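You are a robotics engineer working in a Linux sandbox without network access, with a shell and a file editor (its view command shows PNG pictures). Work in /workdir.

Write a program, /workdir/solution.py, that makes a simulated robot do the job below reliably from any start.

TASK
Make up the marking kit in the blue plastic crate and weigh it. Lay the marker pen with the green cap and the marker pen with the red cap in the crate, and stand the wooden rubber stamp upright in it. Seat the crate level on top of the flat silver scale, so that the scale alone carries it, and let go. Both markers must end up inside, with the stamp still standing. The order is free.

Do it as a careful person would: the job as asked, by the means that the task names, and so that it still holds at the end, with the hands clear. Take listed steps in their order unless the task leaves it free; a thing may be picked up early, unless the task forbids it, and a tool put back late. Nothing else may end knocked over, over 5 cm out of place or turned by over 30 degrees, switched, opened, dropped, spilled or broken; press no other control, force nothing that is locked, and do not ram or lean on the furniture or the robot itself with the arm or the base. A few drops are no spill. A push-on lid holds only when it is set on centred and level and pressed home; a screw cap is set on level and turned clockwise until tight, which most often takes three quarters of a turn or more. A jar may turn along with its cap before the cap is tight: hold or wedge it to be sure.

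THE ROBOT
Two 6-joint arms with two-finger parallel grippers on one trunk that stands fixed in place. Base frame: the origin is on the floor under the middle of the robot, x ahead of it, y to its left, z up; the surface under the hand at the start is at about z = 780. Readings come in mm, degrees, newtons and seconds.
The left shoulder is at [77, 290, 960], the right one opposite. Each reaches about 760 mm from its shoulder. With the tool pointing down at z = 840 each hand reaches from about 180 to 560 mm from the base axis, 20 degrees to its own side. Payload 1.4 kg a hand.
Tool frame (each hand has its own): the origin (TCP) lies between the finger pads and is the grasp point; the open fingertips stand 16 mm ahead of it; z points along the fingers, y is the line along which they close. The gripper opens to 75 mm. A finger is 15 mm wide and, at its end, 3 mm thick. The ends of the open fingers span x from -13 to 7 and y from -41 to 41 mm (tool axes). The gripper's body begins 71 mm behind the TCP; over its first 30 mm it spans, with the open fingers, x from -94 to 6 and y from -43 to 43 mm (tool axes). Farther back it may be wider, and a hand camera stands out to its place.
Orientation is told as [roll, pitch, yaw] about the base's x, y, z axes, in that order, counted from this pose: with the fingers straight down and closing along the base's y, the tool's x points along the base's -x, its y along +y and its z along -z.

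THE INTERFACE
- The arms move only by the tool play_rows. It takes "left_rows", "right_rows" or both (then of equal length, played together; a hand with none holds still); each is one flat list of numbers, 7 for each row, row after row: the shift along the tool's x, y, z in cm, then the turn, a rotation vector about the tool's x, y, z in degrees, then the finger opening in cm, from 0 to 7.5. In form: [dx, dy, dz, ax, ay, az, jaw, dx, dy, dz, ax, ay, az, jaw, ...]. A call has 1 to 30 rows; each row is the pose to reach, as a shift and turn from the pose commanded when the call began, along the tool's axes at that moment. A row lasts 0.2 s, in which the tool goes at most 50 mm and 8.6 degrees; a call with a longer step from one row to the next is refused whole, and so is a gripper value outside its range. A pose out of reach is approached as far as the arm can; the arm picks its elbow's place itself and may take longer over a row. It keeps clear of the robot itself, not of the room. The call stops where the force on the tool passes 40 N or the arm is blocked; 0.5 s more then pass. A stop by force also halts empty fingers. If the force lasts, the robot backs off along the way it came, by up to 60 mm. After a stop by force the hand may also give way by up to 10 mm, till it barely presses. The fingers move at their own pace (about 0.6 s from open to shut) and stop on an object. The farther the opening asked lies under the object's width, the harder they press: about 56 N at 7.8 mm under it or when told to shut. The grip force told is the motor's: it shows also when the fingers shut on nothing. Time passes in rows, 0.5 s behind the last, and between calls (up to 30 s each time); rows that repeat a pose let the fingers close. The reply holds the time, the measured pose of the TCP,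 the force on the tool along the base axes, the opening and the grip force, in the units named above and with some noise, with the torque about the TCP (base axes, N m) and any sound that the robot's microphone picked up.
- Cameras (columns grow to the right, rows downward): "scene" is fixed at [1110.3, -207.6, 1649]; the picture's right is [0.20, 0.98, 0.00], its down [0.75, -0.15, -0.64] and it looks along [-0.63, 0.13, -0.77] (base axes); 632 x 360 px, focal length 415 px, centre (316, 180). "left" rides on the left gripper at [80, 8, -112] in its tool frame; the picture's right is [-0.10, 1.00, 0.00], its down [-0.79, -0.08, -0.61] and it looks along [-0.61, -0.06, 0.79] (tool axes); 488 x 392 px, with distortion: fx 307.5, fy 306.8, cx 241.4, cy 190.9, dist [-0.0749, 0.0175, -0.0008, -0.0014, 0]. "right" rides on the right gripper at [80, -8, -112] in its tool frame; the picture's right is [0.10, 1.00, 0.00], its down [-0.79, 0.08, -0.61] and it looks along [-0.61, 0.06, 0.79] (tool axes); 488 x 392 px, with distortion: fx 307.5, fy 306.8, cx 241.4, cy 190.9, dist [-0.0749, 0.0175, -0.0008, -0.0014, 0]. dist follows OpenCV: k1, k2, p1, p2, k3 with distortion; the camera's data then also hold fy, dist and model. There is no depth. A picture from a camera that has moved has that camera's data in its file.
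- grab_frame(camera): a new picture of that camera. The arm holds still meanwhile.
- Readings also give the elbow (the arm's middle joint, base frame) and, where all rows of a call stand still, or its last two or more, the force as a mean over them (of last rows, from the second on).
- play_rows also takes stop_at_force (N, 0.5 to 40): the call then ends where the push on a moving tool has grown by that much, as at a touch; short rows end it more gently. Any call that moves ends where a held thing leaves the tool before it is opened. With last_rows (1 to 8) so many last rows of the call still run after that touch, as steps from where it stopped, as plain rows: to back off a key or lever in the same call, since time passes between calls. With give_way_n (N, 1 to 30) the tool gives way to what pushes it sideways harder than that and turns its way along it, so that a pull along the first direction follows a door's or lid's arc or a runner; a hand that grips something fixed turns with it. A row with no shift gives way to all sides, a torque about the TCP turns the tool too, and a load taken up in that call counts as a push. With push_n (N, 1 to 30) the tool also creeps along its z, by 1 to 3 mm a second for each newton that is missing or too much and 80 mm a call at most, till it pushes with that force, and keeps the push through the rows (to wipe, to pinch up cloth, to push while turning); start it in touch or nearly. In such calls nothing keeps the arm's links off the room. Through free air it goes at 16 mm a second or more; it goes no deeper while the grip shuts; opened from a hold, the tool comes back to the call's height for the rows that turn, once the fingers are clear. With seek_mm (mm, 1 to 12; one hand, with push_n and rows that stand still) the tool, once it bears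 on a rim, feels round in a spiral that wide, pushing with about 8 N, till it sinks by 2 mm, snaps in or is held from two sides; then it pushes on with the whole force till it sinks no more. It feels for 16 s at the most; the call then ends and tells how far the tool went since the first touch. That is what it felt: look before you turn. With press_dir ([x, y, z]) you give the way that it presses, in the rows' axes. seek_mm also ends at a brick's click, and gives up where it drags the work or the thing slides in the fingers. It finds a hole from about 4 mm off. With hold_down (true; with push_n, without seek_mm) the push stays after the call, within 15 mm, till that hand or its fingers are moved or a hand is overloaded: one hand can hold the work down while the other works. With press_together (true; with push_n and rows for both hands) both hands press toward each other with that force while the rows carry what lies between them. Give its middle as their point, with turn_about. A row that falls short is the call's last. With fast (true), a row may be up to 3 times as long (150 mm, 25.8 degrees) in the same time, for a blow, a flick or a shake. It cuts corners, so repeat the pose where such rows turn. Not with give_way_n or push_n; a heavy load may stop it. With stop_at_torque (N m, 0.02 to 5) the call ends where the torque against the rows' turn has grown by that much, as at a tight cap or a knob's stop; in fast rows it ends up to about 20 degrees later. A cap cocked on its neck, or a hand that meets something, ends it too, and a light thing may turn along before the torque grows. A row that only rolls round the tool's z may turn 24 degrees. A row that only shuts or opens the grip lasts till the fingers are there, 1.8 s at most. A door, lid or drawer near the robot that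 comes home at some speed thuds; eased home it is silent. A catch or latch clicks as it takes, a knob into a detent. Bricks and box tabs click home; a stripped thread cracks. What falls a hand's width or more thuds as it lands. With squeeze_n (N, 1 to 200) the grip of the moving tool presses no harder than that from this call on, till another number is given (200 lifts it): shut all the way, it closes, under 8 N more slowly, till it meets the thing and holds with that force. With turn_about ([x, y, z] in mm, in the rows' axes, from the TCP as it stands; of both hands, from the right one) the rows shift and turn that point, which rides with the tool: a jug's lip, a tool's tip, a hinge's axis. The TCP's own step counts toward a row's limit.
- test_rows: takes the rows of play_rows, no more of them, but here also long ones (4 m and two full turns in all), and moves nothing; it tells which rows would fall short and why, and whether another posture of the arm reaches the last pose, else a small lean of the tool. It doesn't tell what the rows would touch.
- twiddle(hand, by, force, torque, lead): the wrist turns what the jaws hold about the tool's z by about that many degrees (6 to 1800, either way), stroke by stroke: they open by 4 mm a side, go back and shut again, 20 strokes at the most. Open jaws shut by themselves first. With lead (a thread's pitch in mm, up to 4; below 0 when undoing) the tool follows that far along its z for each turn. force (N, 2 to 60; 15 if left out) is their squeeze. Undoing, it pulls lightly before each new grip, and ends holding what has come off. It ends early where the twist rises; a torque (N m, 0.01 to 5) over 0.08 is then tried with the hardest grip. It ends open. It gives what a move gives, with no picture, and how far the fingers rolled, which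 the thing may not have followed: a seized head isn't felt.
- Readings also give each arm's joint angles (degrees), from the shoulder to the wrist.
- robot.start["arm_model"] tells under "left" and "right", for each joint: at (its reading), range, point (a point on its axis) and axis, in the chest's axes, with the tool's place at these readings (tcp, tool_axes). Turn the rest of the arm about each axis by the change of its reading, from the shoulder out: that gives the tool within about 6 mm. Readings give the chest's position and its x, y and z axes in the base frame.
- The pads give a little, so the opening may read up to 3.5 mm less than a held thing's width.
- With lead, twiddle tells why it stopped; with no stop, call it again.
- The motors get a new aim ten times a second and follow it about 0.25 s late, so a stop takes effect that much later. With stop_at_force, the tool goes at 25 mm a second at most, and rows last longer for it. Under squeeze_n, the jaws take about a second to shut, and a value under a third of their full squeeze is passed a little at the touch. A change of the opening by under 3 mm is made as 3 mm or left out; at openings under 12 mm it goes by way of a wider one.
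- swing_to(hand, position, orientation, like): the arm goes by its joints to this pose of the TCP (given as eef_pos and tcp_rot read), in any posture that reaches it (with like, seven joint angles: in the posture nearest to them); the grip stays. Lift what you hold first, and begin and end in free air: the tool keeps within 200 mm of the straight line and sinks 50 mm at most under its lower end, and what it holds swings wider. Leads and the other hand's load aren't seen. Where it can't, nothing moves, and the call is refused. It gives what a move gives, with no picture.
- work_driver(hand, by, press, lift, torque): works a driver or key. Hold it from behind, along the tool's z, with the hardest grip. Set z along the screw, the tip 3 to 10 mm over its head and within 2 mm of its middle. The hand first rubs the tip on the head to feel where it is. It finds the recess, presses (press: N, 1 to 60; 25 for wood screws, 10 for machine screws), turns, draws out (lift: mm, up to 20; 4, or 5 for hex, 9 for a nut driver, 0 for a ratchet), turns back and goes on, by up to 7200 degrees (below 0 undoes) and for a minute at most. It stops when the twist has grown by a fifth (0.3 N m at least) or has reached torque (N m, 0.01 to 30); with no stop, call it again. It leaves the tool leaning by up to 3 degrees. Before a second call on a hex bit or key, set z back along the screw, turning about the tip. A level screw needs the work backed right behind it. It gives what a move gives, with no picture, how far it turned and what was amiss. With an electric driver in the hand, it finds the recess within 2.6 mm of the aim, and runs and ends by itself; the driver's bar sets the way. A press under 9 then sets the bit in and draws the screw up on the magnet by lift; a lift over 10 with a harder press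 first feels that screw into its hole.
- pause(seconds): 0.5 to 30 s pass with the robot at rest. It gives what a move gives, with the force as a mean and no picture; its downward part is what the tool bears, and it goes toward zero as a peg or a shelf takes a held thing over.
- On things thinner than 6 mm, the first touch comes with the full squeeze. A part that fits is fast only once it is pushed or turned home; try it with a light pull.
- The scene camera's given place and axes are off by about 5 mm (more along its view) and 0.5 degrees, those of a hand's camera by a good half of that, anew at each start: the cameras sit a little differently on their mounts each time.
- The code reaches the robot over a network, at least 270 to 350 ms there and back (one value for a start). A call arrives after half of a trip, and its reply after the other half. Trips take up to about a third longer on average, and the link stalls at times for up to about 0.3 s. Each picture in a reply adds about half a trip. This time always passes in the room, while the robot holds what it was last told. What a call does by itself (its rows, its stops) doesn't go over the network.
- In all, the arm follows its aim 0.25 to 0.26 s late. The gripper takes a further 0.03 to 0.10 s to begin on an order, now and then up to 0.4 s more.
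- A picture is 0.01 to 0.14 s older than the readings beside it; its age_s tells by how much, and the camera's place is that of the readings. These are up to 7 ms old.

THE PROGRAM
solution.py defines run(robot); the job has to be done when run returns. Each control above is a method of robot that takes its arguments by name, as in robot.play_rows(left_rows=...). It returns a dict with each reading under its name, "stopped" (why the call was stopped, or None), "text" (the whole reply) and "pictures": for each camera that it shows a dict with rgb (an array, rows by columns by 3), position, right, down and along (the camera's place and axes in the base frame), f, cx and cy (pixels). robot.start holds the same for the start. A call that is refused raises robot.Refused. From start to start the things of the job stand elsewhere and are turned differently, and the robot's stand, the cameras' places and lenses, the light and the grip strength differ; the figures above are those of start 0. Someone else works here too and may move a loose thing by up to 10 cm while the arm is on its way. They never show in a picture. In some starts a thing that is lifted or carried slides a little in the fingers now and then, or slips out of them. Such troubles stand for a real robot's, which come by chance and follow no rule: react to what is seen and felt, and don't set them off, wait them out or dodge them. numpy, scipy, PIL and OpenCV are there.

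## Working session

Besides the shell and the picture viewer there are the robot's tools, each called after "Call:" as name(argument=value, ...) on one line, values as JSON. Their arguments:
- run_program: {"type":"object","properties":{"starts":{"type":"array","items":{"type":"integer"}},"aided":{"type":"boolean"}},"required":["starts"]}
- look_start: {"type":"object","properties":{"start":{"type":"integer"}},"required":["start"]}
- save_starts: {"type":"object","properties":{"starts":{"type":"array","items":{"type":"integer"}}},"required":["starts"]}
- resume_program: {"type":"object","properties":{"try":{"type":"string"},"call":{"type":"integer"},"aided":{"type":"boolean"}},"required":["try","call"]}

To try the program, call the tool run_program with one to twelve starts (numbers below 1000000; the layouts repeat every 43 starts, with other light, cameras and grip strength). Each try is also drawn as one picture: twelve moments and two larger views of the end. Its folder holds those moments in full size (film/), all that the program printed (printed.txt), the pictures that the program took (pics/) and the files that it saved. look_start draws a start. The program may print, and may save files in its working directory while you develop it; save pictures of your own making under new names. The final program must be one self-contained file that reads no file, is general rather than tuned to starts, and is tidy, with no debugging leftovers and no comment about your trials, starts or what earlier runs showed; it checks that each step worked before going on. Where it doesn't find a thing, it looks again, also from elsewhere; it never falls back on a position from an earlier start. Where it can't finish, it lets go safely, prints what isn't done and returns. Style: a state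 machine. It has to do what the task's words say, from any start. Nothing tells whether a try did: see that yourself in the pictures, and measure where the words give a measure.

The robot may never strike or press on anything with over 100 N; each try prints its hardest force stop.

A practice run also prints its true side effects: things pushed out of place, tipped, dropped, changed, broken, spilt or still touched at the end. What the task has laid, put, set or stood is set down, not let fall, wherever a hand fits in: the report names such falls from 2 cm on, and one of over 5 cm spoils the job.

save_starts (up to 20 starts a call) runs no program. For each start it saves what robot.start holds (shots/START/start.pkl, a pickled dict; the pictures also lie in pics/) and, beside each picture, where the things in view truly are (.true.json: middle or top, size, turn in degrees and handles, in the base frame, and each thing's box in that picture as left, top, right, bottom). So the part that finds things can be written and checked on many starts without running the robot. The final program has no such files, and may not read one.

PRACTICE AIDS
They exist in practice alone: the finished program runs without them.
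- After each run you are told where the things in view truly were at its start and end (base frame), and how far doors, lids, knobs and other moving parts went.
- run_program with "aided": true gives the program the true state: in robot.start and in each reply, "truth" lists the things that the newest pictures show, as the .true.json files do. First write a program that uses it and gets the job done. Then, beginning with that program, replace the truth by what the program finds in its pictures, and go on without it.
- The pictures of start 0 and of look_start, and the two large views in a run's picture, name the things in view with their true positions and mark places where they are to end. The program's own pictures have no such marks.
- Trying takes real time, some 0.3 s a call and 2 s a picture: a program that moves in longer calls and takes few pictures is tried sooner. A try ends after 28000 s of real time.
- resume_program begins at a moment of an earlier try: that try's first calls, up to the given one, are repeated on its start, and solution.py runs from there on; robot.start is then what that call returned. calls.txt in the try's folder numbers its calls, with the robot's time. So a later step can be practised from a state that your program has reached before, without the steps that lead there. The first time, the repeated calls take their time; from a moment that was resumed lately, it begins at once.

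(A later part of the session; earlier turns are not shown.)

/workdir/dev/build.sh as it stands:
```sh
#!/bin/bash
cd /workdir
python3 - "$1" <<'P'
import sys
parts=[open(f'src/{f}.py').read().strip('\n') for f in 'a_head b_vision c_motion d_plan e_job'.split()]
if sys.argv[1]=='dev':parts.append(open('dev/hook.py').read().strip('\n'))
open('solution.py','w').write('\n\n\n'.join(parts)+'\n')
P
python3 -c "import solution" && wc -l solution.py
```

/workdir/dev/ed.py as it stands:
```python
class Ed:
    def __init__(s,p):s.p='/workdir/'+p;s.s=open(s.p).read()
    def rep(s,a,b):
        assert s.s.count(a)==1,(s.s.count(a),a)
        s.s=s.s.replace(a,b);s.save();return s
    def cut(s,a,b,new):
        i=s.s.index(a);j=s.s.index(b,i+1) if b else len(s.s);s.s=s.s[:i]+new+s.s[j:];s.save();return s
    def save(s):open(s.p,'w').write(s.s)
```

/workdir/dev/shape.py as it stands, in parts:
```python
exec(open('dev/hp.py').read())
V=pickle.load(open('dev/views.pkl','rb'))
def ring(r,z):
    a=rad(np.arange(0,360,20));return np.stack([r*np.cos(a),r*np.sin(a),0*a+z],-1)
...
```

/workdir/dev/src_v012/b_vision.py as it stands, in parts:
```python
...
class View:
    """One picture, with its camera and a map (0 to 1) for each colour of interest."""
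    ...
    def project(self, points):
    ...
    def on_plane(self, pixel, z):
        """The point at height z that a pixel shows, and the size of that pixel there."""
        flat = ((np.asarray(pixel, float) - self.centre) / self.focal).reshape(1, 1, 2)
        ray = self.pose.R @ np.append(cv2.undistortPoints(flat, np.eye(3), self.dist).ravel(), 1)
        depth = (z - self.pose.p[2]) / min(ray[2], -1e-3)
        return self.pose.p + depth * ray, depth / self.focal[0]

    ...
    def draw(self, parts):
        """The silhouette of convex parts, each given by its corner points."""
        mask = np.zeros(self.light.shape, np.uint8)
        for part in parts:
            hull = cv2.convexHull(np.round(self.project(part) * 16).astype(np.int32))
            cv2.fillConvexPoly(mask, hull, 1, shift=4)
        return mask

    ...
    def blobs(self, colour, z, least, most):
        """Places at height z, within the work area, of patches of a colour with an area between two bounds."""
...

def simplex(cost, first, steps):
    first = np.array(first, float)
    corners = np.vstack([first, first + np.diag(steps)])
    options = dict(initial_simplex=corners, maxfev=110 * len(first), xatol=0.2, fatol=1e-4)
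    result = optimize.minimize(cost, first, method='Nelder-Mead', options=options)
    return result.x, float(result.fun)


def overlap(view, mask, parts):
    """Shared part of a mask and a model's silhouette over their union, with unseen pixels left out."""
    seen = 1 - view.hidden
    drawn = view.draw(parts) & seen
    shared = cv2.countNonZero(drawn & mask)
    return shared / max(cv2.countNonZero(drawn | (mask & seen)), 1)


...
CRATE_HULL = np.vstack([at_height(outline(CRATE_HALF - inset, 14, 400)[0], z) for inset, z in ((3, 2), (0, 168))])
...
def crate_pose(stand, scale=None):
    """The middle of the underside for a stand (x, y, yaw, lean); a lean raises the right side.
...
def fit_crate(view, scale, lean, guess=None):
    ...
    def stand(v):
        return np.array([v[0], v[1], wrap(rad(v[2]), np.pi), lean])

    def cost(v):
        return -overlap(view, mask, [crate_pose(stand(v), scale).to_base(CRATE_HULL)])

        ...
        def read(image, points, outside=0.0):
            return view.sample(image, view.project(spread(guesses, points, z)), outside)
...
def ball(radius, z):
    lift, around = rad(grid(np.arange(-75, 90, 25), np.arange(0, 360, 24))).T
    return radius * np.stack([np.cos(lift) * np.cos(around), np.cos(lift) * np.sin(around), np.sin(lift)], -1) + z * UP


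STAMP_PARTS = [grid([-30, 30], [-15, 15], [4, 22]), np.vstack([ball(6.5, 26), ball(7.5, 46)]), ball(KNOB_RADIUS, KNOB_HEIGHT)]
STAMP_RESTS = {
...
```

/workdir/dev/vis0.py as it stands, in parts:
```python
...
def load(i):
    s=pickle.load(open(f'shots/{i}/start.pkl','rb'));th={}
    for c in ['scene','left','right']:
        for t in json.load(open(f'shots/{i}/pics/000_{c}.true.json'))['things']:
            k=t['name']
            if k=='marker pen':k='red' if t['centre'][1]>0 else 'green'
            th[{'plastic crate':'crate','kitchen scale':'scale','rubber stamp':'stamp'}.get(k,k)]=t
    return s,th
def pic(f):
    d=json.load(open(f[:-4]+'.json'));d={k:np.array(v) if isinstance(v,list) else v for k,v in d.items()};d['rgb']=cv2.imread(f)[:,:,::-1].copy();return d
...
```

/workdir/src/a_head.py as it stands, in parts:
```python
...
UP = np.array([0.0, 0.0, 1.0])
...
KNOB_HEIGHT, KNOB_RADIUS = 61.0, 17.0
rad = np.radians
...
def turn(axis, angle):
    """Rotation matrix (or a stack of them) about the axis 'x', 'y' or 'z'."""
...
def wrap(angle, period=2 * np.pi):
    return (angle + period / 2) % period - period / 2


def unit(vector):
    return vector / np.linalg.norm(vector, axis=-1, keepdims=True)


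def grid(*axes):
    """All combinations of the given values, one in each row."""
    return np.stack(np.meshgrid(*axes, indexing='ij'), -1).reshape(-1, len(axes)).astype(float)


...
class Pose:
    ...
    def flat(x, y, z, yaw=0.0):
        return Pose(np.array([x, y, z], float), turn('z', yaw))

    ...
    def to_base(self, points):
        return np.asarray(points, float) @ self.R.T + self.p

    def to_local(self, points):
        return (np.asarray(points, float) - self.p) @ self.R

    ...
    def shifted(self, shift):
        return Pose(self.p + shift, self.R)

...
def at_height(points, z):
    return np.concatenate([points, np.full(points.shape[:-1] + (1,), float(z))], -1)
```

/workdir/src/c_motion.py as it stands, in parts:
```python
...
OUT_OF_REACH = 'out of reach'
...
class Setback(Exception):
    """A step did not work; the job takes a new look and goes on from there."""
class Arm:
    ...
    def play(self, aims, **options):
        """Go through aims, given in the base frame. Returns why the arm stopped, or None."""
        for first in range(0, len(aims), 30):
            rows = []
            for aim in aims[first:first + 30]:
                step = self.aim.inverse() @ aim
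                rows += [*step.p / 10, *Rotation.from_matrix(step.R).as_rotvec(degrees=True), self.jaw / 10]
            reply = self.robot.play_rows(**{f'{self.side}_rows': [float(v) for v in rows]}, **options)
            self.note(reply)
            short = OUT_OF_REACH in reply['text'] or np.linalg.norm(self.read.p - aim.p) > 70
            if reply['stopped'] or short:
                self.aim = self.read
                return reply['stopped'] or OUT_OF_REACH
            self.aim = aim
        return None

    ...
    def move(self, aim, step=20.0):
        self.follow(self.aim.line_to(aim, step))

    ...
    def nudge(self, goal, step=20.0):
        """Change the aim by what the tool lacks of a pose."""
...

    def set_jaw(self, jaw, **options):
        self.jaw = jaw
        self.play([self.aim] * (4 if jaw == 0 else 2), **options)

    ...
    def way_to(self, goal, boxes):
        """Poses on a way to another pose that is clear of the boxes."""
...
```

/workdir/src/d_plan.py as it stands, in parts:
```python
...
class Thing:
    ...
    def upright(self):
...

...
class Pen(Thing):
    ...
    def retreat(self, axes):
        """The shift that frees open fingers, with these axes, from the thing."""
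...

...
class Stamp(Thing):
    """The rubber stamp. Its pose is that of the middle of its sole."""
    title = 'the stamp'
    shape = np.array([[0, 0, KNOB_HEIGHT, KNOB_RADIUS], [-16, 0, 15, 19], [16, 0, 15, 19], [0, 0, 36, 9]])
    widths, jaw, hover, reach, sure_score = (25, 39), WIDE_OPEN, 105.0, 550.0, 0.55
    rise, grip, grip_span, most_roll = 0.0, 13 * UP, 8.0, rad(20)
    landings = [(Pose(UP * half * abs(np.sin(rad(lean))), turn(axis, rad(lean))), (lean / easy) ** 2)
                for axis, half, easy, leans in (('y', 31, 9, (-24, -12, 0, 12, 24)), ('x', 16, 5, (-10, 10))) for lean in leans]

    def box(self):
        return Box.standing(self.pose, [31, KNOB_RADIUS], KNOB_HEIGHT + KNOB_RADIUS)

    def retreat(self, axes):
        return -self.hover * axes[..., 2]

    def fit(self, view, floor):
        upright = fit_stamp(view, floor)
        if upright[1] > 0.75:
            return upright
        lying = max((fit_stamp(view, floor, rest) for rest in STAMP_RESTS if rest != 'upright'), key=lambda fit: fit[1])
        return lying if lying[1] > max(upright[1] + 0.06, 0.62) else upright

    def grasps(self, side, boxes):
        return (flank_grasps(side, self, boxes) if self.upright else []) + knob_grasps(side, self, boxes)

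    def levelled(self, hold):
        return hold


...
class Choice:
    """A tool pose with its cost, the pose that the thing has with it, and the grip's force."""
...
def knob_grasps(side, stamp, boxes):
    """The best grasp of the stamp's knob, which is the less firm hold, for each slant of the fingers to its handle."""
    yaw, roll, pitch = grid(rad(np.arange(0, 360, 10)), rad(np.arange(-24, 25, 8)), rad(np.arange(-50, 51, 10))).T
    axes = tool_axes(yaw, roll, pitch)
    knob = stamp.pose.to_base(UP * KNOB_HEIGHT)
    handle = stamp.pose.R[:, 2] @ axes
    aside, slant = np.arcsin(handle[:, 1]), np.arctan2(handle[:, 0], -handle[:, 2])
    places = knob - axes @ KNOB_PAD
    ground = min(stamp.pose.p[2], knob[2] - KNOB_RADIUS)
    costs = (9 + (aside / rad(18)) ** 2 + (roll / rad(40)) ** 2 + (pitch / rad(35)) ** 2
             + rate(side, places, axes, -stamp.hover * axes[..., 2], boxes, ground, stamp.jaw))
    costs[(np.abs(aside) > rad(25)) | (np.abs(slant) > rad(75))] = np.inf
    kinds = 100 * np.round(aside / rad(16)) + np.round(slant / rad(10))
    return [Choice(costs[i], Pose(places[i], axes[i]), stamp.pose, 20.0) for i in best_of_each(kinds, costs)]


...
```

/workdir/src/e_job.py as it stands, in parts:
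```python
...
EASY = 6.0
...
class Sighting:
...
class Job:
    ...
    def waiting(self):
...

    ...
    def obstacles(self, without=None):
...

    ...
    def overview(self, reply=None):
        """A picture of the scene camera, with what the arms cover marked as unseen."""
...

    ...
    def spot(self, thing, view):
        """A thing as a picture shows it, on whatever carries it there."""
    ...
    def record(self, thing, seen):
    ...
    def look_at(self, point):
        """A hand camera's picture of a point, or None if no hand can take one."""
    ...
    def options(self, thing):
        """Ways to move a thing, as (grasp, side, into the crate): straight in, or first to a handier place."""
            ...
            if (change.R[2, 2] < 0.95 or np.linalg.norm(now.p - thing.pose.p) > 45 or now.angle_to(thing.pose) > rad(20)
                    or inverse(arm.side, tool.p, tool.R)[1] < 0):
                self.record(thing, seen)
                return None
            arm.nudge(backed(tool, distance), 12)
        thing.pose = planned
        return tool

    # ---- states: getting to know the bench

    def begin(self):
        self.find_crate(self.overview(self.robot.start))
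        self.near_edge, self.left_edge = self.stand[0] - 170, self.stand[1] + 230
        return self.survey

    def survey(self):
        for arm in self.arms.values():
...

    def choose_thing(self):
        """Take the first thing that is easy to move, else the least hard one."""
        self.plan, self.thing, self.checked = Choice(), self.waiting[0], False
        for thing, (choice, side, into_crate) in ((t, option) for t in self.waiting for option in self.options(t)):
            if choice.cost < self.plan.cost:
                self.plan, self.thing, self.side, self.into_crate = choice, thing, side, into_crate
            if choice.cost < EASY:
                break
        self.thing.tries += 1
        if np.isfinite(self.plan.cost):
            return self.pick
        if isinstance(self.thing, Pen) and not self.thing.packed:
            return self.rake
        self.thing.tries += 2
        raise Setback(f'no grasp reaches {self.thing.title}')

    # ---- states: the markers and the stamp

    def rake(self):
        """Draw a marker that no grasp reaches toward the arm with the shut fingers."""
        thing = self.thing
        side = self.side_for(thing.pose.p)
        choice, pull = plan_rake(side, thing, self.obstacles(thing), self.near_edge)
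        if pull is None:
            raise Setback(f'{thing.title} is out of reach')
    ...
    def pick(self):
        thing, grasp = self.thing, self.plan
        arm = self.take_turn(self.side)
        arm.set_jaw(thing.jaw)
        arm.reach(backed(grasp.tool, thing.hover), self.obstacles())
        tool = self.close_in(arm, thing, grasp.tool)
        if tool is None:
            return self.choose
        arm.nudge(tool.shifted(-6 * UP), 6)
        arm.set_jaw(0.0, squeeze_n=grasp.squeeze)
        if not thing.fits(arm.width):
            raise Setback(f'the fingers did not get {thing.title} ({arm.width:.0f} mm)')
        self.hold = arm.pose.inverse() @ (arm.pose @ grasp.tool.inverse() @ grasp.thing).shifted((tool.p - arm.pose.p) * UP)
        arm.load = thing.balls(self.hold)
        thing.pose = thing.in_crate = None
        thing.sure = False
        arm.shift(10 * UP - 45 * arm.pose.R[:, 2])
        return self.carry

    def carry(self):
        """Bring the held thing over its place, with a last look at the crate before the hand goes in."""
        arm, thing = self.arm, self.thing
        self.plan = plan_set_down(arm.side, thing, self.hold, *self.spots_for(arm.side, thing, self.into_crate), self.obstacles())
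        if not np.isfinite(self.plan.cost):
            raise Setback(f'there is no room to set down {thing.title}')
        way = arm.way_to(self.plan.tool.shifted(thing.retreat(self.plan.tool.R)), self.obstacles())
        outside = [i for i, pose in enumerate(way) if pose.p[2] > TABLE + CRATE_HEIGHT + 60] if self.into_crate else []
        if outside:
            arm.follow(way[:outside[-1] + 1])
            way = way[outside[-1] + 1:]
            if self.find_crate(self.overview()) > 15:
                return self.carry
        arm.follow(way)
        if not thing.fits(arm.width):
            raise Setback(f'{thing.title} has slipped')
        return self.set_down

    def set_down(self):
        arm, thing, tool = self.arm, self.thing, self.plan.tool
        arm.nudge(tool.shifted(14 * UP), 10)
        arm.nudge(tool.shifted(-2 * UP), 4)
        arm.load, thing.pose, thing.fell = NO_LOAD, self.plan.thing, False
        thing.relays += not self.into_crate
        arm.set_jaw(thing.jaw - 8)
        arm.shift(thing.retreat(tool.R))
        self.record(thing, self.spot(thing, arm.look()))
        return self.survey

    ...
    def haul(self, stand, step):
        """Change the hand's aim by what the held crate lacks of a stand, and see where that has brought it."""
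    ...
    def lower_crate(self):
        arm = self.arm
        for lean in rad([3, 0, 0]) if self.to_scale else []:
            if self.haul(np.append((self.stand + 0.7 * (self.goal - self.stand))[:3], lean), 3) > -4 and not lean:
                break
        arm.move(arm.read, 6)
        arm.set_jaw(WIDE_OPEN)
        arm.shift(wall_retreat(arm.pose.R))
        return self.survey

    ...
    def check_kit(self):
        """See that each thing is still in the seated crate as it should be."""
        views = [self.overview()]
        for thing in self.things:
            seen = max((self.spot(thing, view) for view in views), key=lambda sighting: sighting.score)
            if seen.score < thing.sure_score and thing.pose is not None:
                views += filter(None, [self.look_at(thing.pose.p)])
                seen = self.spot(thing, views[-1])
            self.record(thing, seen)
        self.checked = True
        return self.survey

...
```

```bash
cd /workdir; cp -r src dev/src_v014; python3 - <<'P'
import sys;sys.path.insert(0,'dev')
from ed import Ed
e=Ed('src/b_vision.py')
e.rep('''def overlap(view, mask, parts):
    """Shared part of a mask and a model's silhouette over their union, with unseen pixels left out."""
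    seen = 1 - view.hidden
    drawn = view.draw(parts) & seen
''','''def overlap(view, mask, drawn):
    """Shared part of a mask and a model's silhouette over their union, with unseen pixels left out."""
    seen = 1 - view.hidden
    drawn = drawn & seen
''')
e.rep("return -overlap(view, mask, [crate_pose(stand(v), scale).to_base(CRATE_HULL)])","return -overlap(view, mask, view.draw([crate_pose(stand(v), scale).to_base(CRATE_HULL)]))")
e.cut('STAMP_PARTS = [',None,'''def ring(radius, z):
    around = rad(np.arange(0, 360, 24))
    return at_height(radius * np.stack([np.cos(around), np.sin(around)], -1), z)


STAMP_WOOD = [grid([-30.5, 30.5], [-15.5, 15.5], [4, 17.5]), np.vstack([ring(10, 17.5), ring(7.4, 32)]),
              np.vstack([ring(7.4, 32), ring(8, 47)]), ball(KNOB_RADIUS, KNOB_HEIGHT)]
STAMP_SOLE = grid([-30, 30], [-15, 15], [0, 4])
STAMP_RESTS = {
    'upright': Pose(np.zeros(3)),
    'on its face': Pose(np.array([0, -30.0, 16]), turn('x', rad(-89))),
    'on its end': Pose(np.array([-30.0, 0, 31]), turn('y', rad(107))),
}


def stamp_patch(view, place, size):
    """The wood near a place, without its dim mirror image in the bench and with its highlights filled in."""
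    mask = (view.colour['wood'] > 0.5) & (view.draw([place + ball(70, 0)]) > 0)
    if mask.any():
        mask &= view.light > np.median(view.light[mask]) - 0.7
    kernel = cv2.getStructuringElement(cv2.MORPH_ELLIPSE, (2 * int(4 / size) + 1,) * 2)
    return ndimage.binary_fill_holes(cv2.morphologyEx(mask.astype(np.uint8), cv2.MORPH_CLOSE, kernel)).astype(np.uint8)


def stamp_silhouette(view, pose):
    wood = view.draw([pose.to_base(part) for part in STAMP_WOOD])
    return wood & ~view.draw([pose.to_base(STAMP_SOLE)]) if pose.to_local(view.pose.p)[2] < 0 else wood


def fit_stamp(view, floor, rest):
    """The stamp, resting in the given way at about a floor's height: (pose of the middle of its sole, score).

    Its size in the picture tells its distance where the camera's own height and tilt tell it badly.
    """
    best, height = (None, 0.0), floor + (35 if rest == 'upright' else 16)
    for place in view.blobs('wood', height, 120, 9000)[:2]:
        mask = stamp_patch(view, place, view.on_plane(view.project(place), height)[1])
        ray = unit(place - view.pose.p)

        def pose(v):
            return Pose.flat(place[0] + v[0], place[1] + v[1], floor, rad(v[2])).shifted(v[3] * ray) @ STAMP_RESTS[rest]

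        def cost(v):
            return 0.015 * (v[3] * ray[2] / 10) ** 2 - overlap(view, mask, stamp_silhouette(view, pose(v)))

        firsts = [min(grid([-12, 0, 12], [-12, 0, 12], [yaw], [0]), key=cost)
                  for yaw in range(0, 180 if rest == 'upright' else 360, 30)]
        fit, _ = min((simplex(cost, first, [6, 6, 15, 15], 60) for first in sorted(firsts, key=cost)[:4]), key=lambda fit: fit[1])
        fit, value = simplex(cost, fit, [3, 3, 8, 10])
        if -value > best[1]:
            best = (pose(fit), -value)
    return best
''')
e.rep('''def simplex(cost, first, steps):''','''def simplex(cost, first, steps, effort=300):''')
e.rep("maxfev=110 * len(first)","maxfev=effort")
e=Ed('src/d_plan.py')
e.rep("upright = fit_stamp(view, floor)\n","upright = fit_stamp(view, floor, 'upright')\n")
P
cat > dev/ts.py <<'P'
exec(open('dev/hp.py').read())
import time
V=pickle.load(open('dev/views.pkl','rb'))
out=[]
for h in V:
    if h['name']!='stamp':continue
    v=View(pic(h['file']));v.hidden=h['hidden']
    floor=h['true'][2]-39 if h['tilt']=='0' else (792 if h['state']!='search' else 780)
    t=time.time();r={k:fit_stamp(v,floor,k) for k in STAMP_RESTS};t=time.time()-t
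    p=r['upright'][0]
    if p is None:print(h['file'][5:],h['state'],'none');continue
    va=np.degrees(np.arccos(-unit(p.p+35*UP-v.pose.p)[2]));tool=Pose(*h['tool'])
    print(h['file'][5:].replace('/pics','').replace('.png','').replace('_start','s'),h['state'][:4],h['tilt'],'va%d'%va,*['%.2f'%r[k][1] for k in r],(p.p+39*UP-h['true']).round().astype(int),'%d'%np.degrees(p.yaw),'%.1fs'%t)
P
timeout 550 python3 dev/ts.py > dev/ts.txt; wc -l dev/ts.txt; grep -E "^014|^012" dev/ts.txt | sed 's/_left//;s/  */ /g'
```

```text
141 dev/ts.txt
012s0/009 sear 0 va22 0.93 0.83 0.89 [-5 3 -8] 64 0.4s
012s0/099 pick 0 va6 0.91 0.52 0.75 [-4 -1 -3] 60 0.4s
012s0/101 pick 0 va1 0.90 0.49 0.67 [-5 -4 0] 63 0.4s
012s0/116 set_ 0 va8 0.91 0.54 0.69 [ 1 -20 7] 31 0.4s
012s12/060 pick 0 va54 0.91 0.51 0.60 [18 12 3] 124 0.4s
012s12/063 pick 0 va54 0.95 0.48 0.62 [14 14 1] 124 0.4s
012s12/077 pick 0 va54 0.95 0.53 0.59 [19 8 2] 124 0.4s
012s12/079 pick 0 va54 0.95 0.50 0.63 [16 11 0] 123 0.4s
012s12/094 set_ 0 va50 0.93 0.52 0.63 [ 26 -14 -4] 84 0.4s
012s12/161_right chec 0 va40 0.90 0.67 0.77 [ 5 4 -9] 89 0.3s
012s12/161_right chec 0 va40 0.90 0.67 0.77 [ 5 4 -9] 89 0.4s
012s17/064 pick 0 va21 0.92 0.63 0.62 [-1 -3 -5] 130 0.4s
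012s17/066 pick 0 va24 0.91 0.64 0.60 [ 1 -3 -6] 131 0.9s
012s17/081 set_ 0 va23 0.88 0.58 0.61 [ 5 6 -13] -10 0.4s
012s17/124_right chec 0 va35 0.89 0.62 0.82 [ 4 3 -10] 161 0.4s
012s17/124_right chec 0 va35 0.89 0.62 0.82 [ 4 3 -10] 161 0.4s
012s18/009 sear 0 va6 0.94 0.52 0.69 [-6 -5 -3] 87 0.4s
012s18/069 pick 0 va6 0.94 0.51 0.74 [-6 -6 -3] 86 0.4s
012s18/071 pick 0 va11 0.93 0.55 0.71 [-5 -4 -1] 85 0.4s
012s18/087 set_ 0 va7 0.90 0.47 0.73 [ 1 0 -12] 71 0.4s
012s18/126_right chec 0 va22 0.90 0.59 0.58 [11 -5 -5] 74 0.4s
012s2/087 pick 0 va2 0.93 0.47 0.68 [ -4 3 -11] 3 0.4s
012s2/089 pick 0 va1 0.91 0.47 0.68 [ -3 2 -11] 3 0.4s
012_start2/pics/102.png search none
012_start2/pics/105.png search none
012_start2/pics/107.png search none
012_start2/pics/109.png search none
012_start2/pics/113.png search none
012_start2/pics/118_right.png search none
012_start2/pics/120_right.png search none
012_start2/pics/122_right.png search none
012_start2/pics/127.png search none
012_start2/pics/135.png search none
012_start2/pics/137.png search none
012_start2/pics/139.png search none
012_start2/pics/142.png search none
012_start2/pics/146.png search none
012_start2/pics/150_right.png search none
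012_start2/pics/153_right.png search none
012_start2/pics/155_right.png search none
012_start2/pics/160.png search none
012_start2/pics/167.png search none
012_start2/pics/169.png search none
012_start2/pics/171.png search none
012_start2/pics/174.png search none
012_start2/pics/177.png search none
012_start2/pics/182_right.png search none
012_start2/pics/184_right.png search none
012_start2/pics/186_right.png search none
012_start2/pics/191.png search none
012s7/009 sear 0 va1 0.91 0.48 0.69 [ 1 2 -6] 119 0.4s
012s7/065 pick 0 va7 0.87 0.51 0.63 [-7 -2 -7] 118 0.4s
012s7/068 pick 0 va6 0.91 0.48 0.59 [-9 -5 -3] 117 0.4s
012s7/084 set_ 0 va8 0.90 0.51 0.66 [ 6 -26 -2] 57 0.4s
012_start7/pics/191.png check_kit none
012_start7/pics/191.png check_kit none
012s7/195_right chec 0 va35 0.91 0.66 0.58 [ 17 -4 -12] 54 0.4s
014s1/089 pick 0 va43 0.90 0.62 0.72 [ -1 7 -11] 70 0.5s
014s1/092 pick 0 va13 0.95 0.55 0.62 [-7 0 -1] 70 0.4s
014s1/095 pick 0 va11 0.95 0.55 0.63 [-5 -2 0] 70 0.4s
014s1/111 set_ 0 va6 0.92 0.50 0.73 [ 1 5 -7] 45 0.4s
014s1/153_right chec 0 va16 0.92 0.55 0.67 [-1 9 -9] 43 0.8s
014s13/009 sear 0 va2 0.95 0.52 0.74 [-4 -2 -4] 43 0.4s
014s13/042 pick 0 va47 0.89 0.59 0.80 [ 3 0 -5] 37 0.4s
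014s13/045 pick 0 va52 0.87 0.54 0.80 [ 5 4 -7] 39 0.5s
014s13/060 set_ 0 va49 0.91 0.54 0.85 [10 -6 -7] 145 0.4s
014_start13/pics/159_right.png check_kit none
014_start13/pics/159_right.png check_kit none
014s2/089 pick 0 va8 0.95 0.47 0.63 [-5 3 -9] 3 0.4s
014s2/091 pick 0 va9 0.96 0.47 0.60 [-4 2 -9] -177 0.4s
014s2/108 sear 108 va5 0.71 0.64 0.87 [9 0 5] -16 0.4s
014s2/112 pick 108 va43 0.28 0.35 0.76 [38 -5 11] 152 0.4s
014s2/114 pick 108 va35 0.27 0.36 0.83 [-5 5 6] 170 0.4s
014s2/126 set_ 108 va39 0.23 0.32 0.70 [-7 1 13] 4 0.4s
014s2/131 sear 108 va22 0.55 0.55 0.82 [25 -6 -4] 20 0.4s
014_start2/pics/135.png search none
014_start2/pics/137.png search none
014_start2/pics/139.png search none
014s2/142 sear 108 va31 0.42 0.65 0.86 [ 2 1 -1] 45 0.4s
014s2/145 sear 108 va18 0.60 0.59 0.83 [20 -5 -1] 16 0.4s
014s2/186 chec 108 va34 0.44 0.55 0.73 [ 36 -29 -7] 33 0.4s
014s2/191 sear 108 va35 0.38 0.42 0.84 [ 20 -3 -18] 162 0.4s
014_start2/pics/193.png search none
014_start2/pics/195.png search none
014_start2/pics/199.png search none
014s2/203_right sear 108 va41 0.59 0.55 0.87 [ 58 11 -11] 146 0.4s
014s2/205_right sear 108 va45 0.61 0.63 0.84 [ 45 40 -17] -40 0.4s
014s20/009 sear 0 va3 0.95 0.51 0.72 [ 5 10 -3] 32 0.4s
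014s20/048 pick 0 va55 0.92 0.51 0.85 [13 6 -1] 31 0.4s
014s20/050 pick 0 va60 0.92 0.49 0.85 [14 6 -3] 32 0.4s
014s20/066 set_ 0 va56 0.89 0.49 0.83 [14 2 -5] 41 0.4s
014s20/145_right chec 0 va32 0.88 0.69 0.71 [-1 -1 -9] 47 0.4s
014s20/145_right chec 0 va32 0.88 0.69 0.71 [-1 -1 -9] 47 0.4s
014s5/071 pick 0 va40 0.91 0.66 0.77 [ 7 -3 -1] 41 0.4s
014s5/074 pick 0 va45 0.91 0.60 0.77 [ 5 -3 0] 40 0.4s
014s5/089 set_ 0 va40 0.93 0.60 0.83 [-1 -9 -1] 86 0.4s
014s5/180_right chec 0 va23 0.97 0.81 0.84 [ 3 3 -1] 90 0.4s
014s5/180_right chec 0 va23 0.97 0.81 0.84 [ 3 3 -1] 90 0.4s
014s6/009 sear 0 va21 0.93 0.63 0.62 [15 0 -4] 101 0.4s
014s6/074 pick 0 va6 0.85 0.54 0.73 [6 0 2] 99 0.4s
014s6/076 pick 0 va7 0.88 0.55 0.72 [3 3 1] 98 0.4s
014s6/090 set_ 0 va4 0.92 0.52 0.72 [ 4 -13 3] 41 0.9s
014s6/134_right chec 0 va18 0.90 0.57 0.60 [-4 3 -7] 45 0.4s
014s7/009 sear 0 va2 0.91 0.49 0.71 [ 0 2 -5] 118 0.4s
014s7/085 pick 0 va62 0.82 0.45 0.76 [ 9 -5 -11] 112 0.7s
014s7/089 pick 0 va69 0.72 0.39 0.65 [ 5 0 -8] 117 0.7s
014s7/093 pick 0 va66 0.80 0.40 0.72 [ 8 -4 -10] 117 0.7s
014s7/096 pick 0 va68 0.75 0.37 0.68 [ 6 -4 -11] 115 0.7s
014s7/100 pick 0 va67 0.76 0.39 0.70 [ 7 -1 -9] 117 0.8s
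014s7/102 pick 0 va68 0.75 0.37 0.68 [ 6 -4 -7] 116 0.8s
014s7/117 pick 0 va65 0.80 0.41 0.72 [ 8 -3 -9] 113 0.8s
014s7/119 pick 0 va70 0.72 0.36 0.66 [ 4 -1 -5] 119 0.7s
014s7/133 pick 0 va65 0.81 0.41 0.74 [ 9 -5 -9] 112 0.7s
014s7/221 chec 0 va3 0.93 0.52 0.73 [ 11 -22 2] 118 0.4s
014s8/009 sear 0 va3 0.95 0.50 0.71 [ 3 -14 -8] 171 0.4s
014s8/042 pick 0 va14 0.93 0.57 0.69 [-4 0 -2] 173 0.4s
014s8/045 pick 0 va16 0.94 0.62 0.66 [-3 2 -3] -5 0.4s
014s8/060 set_ 0 va1 0.89 0.47 0.67 [ 1 4 -9] 63 0.4s
014s8/124_right chec 0 va20 0.89 0.55 0.62 [ -2 1 -12] 63 0.4s
```

```bash
cd /workdir; cat > dev/ts2.py <<'P'
exec(open('dev/hp.py').read())
import json
o=[]
for d in sorted(glob.glob('shots/*'),key=lambda d:int(d[6:]))[::1]:
    f=d+'/pics/000_scene.png';v=View(pic(f));T=json.load(open(f.replace('.png','.true.json')))
    T=T if isinstance(T,list) else T.get('things',T)
    t=[x for x in T if x['name']=='rubber stamp']
    r={k:fit_stamp(v,780,k) for k in STAMP_RESTS};p=r['upright'][0]
    if p is None:o.append('%s none%s'%(d[6:],'!'*bool(t)));continue
    o.append('%s %s %s'%(d[6:],'/'.join('%d'%(100*r[k][1]) for k in r),'e%d,%d'%(np.linalg.norm(p.p[:2]-t[0]['centre'][:2]),np.degrees(wrap(p.yaw-rad(t[0]['yaw']),np.pi))) if t else 'NOT'))
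print('; '.join(o))
P
timeout 550 python3 dev/ts2.py
```

```text
0 6/10/28 e50,87; 1 63/65/53 e7,-21; 2 62/50/61 e1,-1; 3 67/58/64 e20,10; 4 67/54/66 e12,-9; 5 79/50/64 e4,0; 6 27/34/48 e14,43; 7 27/42/55 e11,34; 8 41/46/43 e9,-5; 9 67/60/63 e1,13; 10 81/60/67 e9,0; 11 35/25/33 e10,-17; 12 71/63/59 e11,3; 13 44/49/42 e15,-10; 14 31/27/30 e0,-15; 15 25/41/50 e51,27; 16 86/62/70 e4,-2; 17 56/47/49 e11,0; 18 45/49/47 e22,78; 19 71/60/65 e24,-9; 20 27/32/47 e24,-30; 21 76/58/63 e12,1; 22 70/59/67 e15,-9; 23 82/63/63 e13,-9; 24 73/56/66 e5,-7; 25 46/41/46 e9,-11; 26 70/59/63 e18,-15; 27 40/42/40 e15,-39; 28 64/50/61 e10,13; 29 65/51/66 e16,6; 43 53/53/49 e14,-49; 44 60/50/52 e16,-10; 45 26/36/53 e15,-12; 46 63/53/61 e11,6; 47 64/51/63 e4,0; 48 85/64/64 e4,-1; 49 49/46/47 e12,21; 50 61/46/56 e4,18; 51 71/64/62 e11,-2; 52 73/61/58 e8,16; 53 77/59/68 e2,2; 54 59/47/56 e8,-4; 55 78/60/64 e13,5; 56 46/39/43 e7,-10; 57 65/46/61 e17,-6; 58 52/40/47 e15,9; 59 70/56/64 e6,-9; 60 61/54/56 e9,24; 61 78/66/55 e9,3; 62 75/60/61 e15,-3; 63 50/40/46 e3,-22; 64 83/59/71 e6,0; 65 77/61/66 e10,-2; 66 66/54/55 e8,-16; 67 76/60/63 e1,-7; 68 41/38/43 e8,-12; 69 76/59/68 e9,-4; 70 26/36/45 e17,-41; 71 38/44/51 e10,21; 72 70/59/63 e15,11; 86 15/21/33 e14,80; 88 21/25/32 e9,-6; 91 65/62/61 e8,-14; 93 73/58/66 e9,8; 94 77/59/66 e11,-2; 96 66/57/65 e6,-7; 97 83/63/65 e14,0; 98 71/58/62 e19,0; 100 41/37/38 e10,-25; 104 47/44/45 e2,32
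```

```bash
cd /workdir; python3 - <<'P'
import sys;sys.path.insert(0,'dev')
from ed import Ed
e=Ed('src/c_motion.py')
e.rep('''            short = OUT_OF_REACH in reply['text'] or np.linalg.norm(self.read.p - aim.p) > 70
            if reply['stopped'] or short:
''','''            if reply['stopped'] or OUT_OF_REACH in reply['text']:
''')
e=Ed('src/d_plan.py')
e.rep('''        upright = fit_stamp(view, floor, 'upright')
        if upright[1] > 0.75:
            return upright
        lying = max((fit_stamp(view, floor, rest) for rest in STAMP_RESTS if rest != 'upright'), key=lambda fit: fit[1])
        return lying if lying[1] > max(upright[1] + 0.06, 0.62) else upright
''','''        upright, *others = (fit_stamp(view, floor, rest) for rest in STAMP_RESTS)
        lying = max(others, key=lambda fit: fit[1])
        return lying if lying[1] > upright[1] + 0.04 else upright
''')
e.rep("WIDE_OPEN, 105.0, 550.0, 0.55","WIDE_OPEN, 105.0, 550.0, 0.62")
e.rep("0.0, 13 * UP, 8.0, rad(20)","0.0, 11 * UP, 8.0, rad(20)")
e.rep("costs = (9 + (aside","costs = (14 + (aside")
e.rep("[[0, 0, KNOB_HEIGHT, KNOB_RADIUS], [-16, 0, 15, 19], [16, 0, 15, 19], [0, 0, 36, 9]]","[[0, 0, KNOB_HEIGHT, KNOB_RADIUS], [-17, 0, 14, 18], [17, 0, 14, 18], [0, 0, 34, 9]]")
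e=Ed('src/e_job.py')
e.cut('    def choose_thing(self):','    # ---- states: the markers','''    def choose_thing(self):
        """Take the first thing that can be moved, the easiest way there is."""
        self.checked = False
        for self.thing in self.waiting:
            self.plan = Choice()
            for choice, side, into_crate in self.options(self.thing):
                if choice.cost < self.plan.cost:
                    self.plan, self.side, self.into_crate = choice, side, into_crate
                if choice.cost < EASY:
                    break
            if np.isfinite(self.plan.cost):
                self.thing.tries += 1
                return self.pick
        self.thing = self.waiting[0]
        if isinstance(self.thing, Pen) and not self.thing.packed:
            self.thing.tries += 1
            return self.rake
        self.thing.tries += 3
        raise Setback(f'no grasp reaches {self.thing.title}')

''')
e.rep('''        arm.nudge(tool.shifted(-6 * UP), 6)
        arm.set_jaw(0.0, squeeze_n=grasp.squeeze)
''','''        self.take_hold(arm, tool, thing.widths[1] + 6, grasp.squeeze)
''')
e.rep('''    # ---- states: getting to know''','''    def take_hold(self, arm, tool, loose, squeeze):
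        """Go down to a tool pose and grip; a slanted hand goes the last bit with its lower finger drawn in."""
        last_bit = abs(tool.R[2, 1]) * (arm.jaw - loose) / 2
        arm.nudge(tool.shifted((last_bit - 5) * UP), 6)
        if last_bit > 2:
            arm.set_jaw(loose, squeeze_n=squeeze)
            arm.move(arm.aim.shifted(-last_bit * UP), 4)
        arm.set_jaw(0.0, squeeze_n=squeeze)

    # ---- states: getting to know''')
e.rep("way = arm.way_to(self.plan.tool.shifted(thing.retreat(self.plan.tool.R)), self.obstacles())","way = arm.way_to(self.plan.tool.shifted(40 * UP), self.obstacles())")
e.rep("arm.nudge(tool.shifted(-2 * UP), 4)","arm.nudge(tool.shifted(-5 * UP), 4)")
e.rep('''        for lean in rad([3, 0, 0]) if self.to_scale else []:
            if self.haul(np.append((self.stand + 0.7 * (self.goal - self.stand))[:3], lean), 3) > -4 and not lean:
                break
''','''        for lean in rad([3, 0, 0]) if self.to_scale else []:
            lack = self.haul(np.append((self.stand + 0.7 * (self.goal - self.stand))[:3], lean), 3)
            if (lack > -4 and not lean) or arm.read.p[2] > arm.aim.p[2] + 2:
                break
''')
P
grep -A12 "^lower_crate" runs/014_start{1,5,6,8,20,13}/log.txt | grep -E " r n=" | cut -c9-120 | head -30
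```

```text
_start1/log.txt-   #19 r n=3 at [411 -161 923] off [-0 -0 0] [0 0 -0] F [-0 0 -1] w 9.8
_start1/log.txt-   #20 r n=2 at [411 -161 923] off [0 -0 0] [0 -0 -0] F [0 1 -0] w 75.0
_start1/log.txt-   #21 r n=8 at [391 -163 985] off [-1 -0 -6] [-0 1 0] F [1 -1 -3] w 75.0
_start1/log.txt-   #22 r n=16 at [209 -424 1063] off [-1 2 1] [-0 -0 -0] F [2 0 -0] w 75.0
_start1/log.txt-   #116 r n=10 at [524 -433 957] off [-8 25 -14] [5 3 4] F [-8 5 -6] w 9.8
_start1/log.txt-   #118 r n=6 at [529 -446 947] off [-4 19 -6] [4 1 4] F [-6 3 -4] w 9.8
_start1/log.txt-   #120 r n=4 at [526 -445 943] off [-3 13 -4] [4 1 3] F [5 -2 3] w 9.8
_start1/log.txt-   #122 r n=3 at [526 -444 942] off [0 1 -0] [0 -0 0] F [-5 2 -1] w 9.8
_start1/log.txt-   #123 r n=2 at [526 -445 943] off [0 0 1] [0 -0 0] F [-4 2 -1] w 75.0
_start1/log.txt-   #124 r n=8 at [512 -445 1011] off [1 1 -1] [-0 0 -0] F [-4 2 -3] w 75.0
_start5/log.txt-   #21 r n=3 at [425 -139 924] off [1 -1 0] [-0 -0 -0] F [-0 1 1] w 9.9
_start5/log.txt-   #22 r n=2 at [425 -139 924] off [1 -1 0] [-0 -0 -0] F [1 -0 0] w 74.8
_start5/log.txt-   #23 r n=7 at [398 -143 982] off [0 -3 -7] [-1 1 1] F [-0 -1 -2] w 74.8
_start5/log.txt-   #24 r n=16 at [211 -425 1061] off [1 1 -1] [0 0 -0] F [1 1 -3] w 74.8
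_start5/log.txt-   #119 r n=10 at [541 -480 958] off [-2 21 -11] [3 2 5] F [-14 9 -8] w 9.9
_start5/log.txt-   #121 r n=6 at [541 -490 947] off [2 15 -6] [2 0 4] F [-2 2 -2] w 9.9
_start5/log.txt-   #123 r n=4 at [534 -489 947] off [2 9 -2] [2 0 2] F [11 -6 4] w 9.9
_start5/log.txt-   #125 r n=2 at [533 -488 946] off [-1 1 -1] [0 -0 0] F [1 -1 1] w 9.9
_start5/log.txt-   #126 r n=2 at [534 -487 946] off [0 1 -1] [-0 -0 -0] F [3 -2 2] w 75.0
_start5/log.txt-   #127 r n=7 at [518 -488 1010] off [1 1 -4] [0 0 -0] F [-2 2 -2] w 75.0
_start5/log.txt-   #144 r n=7 at [523 -472 957] off [2 -3 -0] [-0 -0 -2] F [5 -0 -0] w 9.9
_start5/log.txt-   #146 r n=6 at [519 -476 943] off [2 -5 2] [1 -0 -4] F [-1 -1 -1] w 9.9
_start5/log.txt-   #148 r n=1 at [518 -477 943] off [-1 -1 -1] [0 0 -1] F [-6 3 -3] w 9.9
_start5/log.txt-   #149 r n=2 at [518 -477 945] off [-1 -1 1] [0 0 -1] F [-2 1 -0] w 74.7
_start5/log.txt-   #150 r n=8 at [501 -477 1004] off [1 1 -8] [0 1 -0] F [-5 3 -5] w 74.7
_start5/log.txt-   #151 r n=14 at [212 -425 1065] off [2 1 3] [-0 -0 0] F [1 1 1] w 74.7
_start6/log.txt-   #100 r n=9 at [473 -325 965] off [-14 16 -17] [1 4 5] F [2 3 -2] w 9.9
_start6/log.txt-   #102 r n=8 at [481 -328 950] off [-11 11 -11] [0 3 4] F [-2 1 0] w 9.9
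_start6/log.txt-   #104 r n=4 at [482 -325 948] off [-10 7 -7] [1 3 3] F [-3 -1 0] w 9.9
_start6/log.txt-   #106 r n=3 at [482 -324 947] off [-0 1 -0] [0 0 0] F [-2 0 -1] w 9.9
```

```bash
cd /workdir; python3 - <<'P'
import sys;sys.path.insert(0,'dev')
from ed import Ed
e=Ed('src/e_job.py')
e.rep("arm.read.p[2] > arm.aim.p[2] + 2","arm.read.p[2] > arm.aim.p[2] + 4")
e.cut('''        views = [self.overview()]
        for thing in self.things:''','''        self.checked = True''','''        views = []
        for thing in reversed(self.things):
            seen = max([Sighting()] + [self.spot(thing, view) for view in views], key=lambda sighting: sighting.score)
            if seen.score < thing.sure_score and thing.pose is not None:
                views.append(self.look_at(thing.pose.p) or self.overview())
                seen = self.spot(thing, views[-1])
            self.record(thing, seen)
''')
P
dev/build.sh dev
```

```text
1550 solution.py
```

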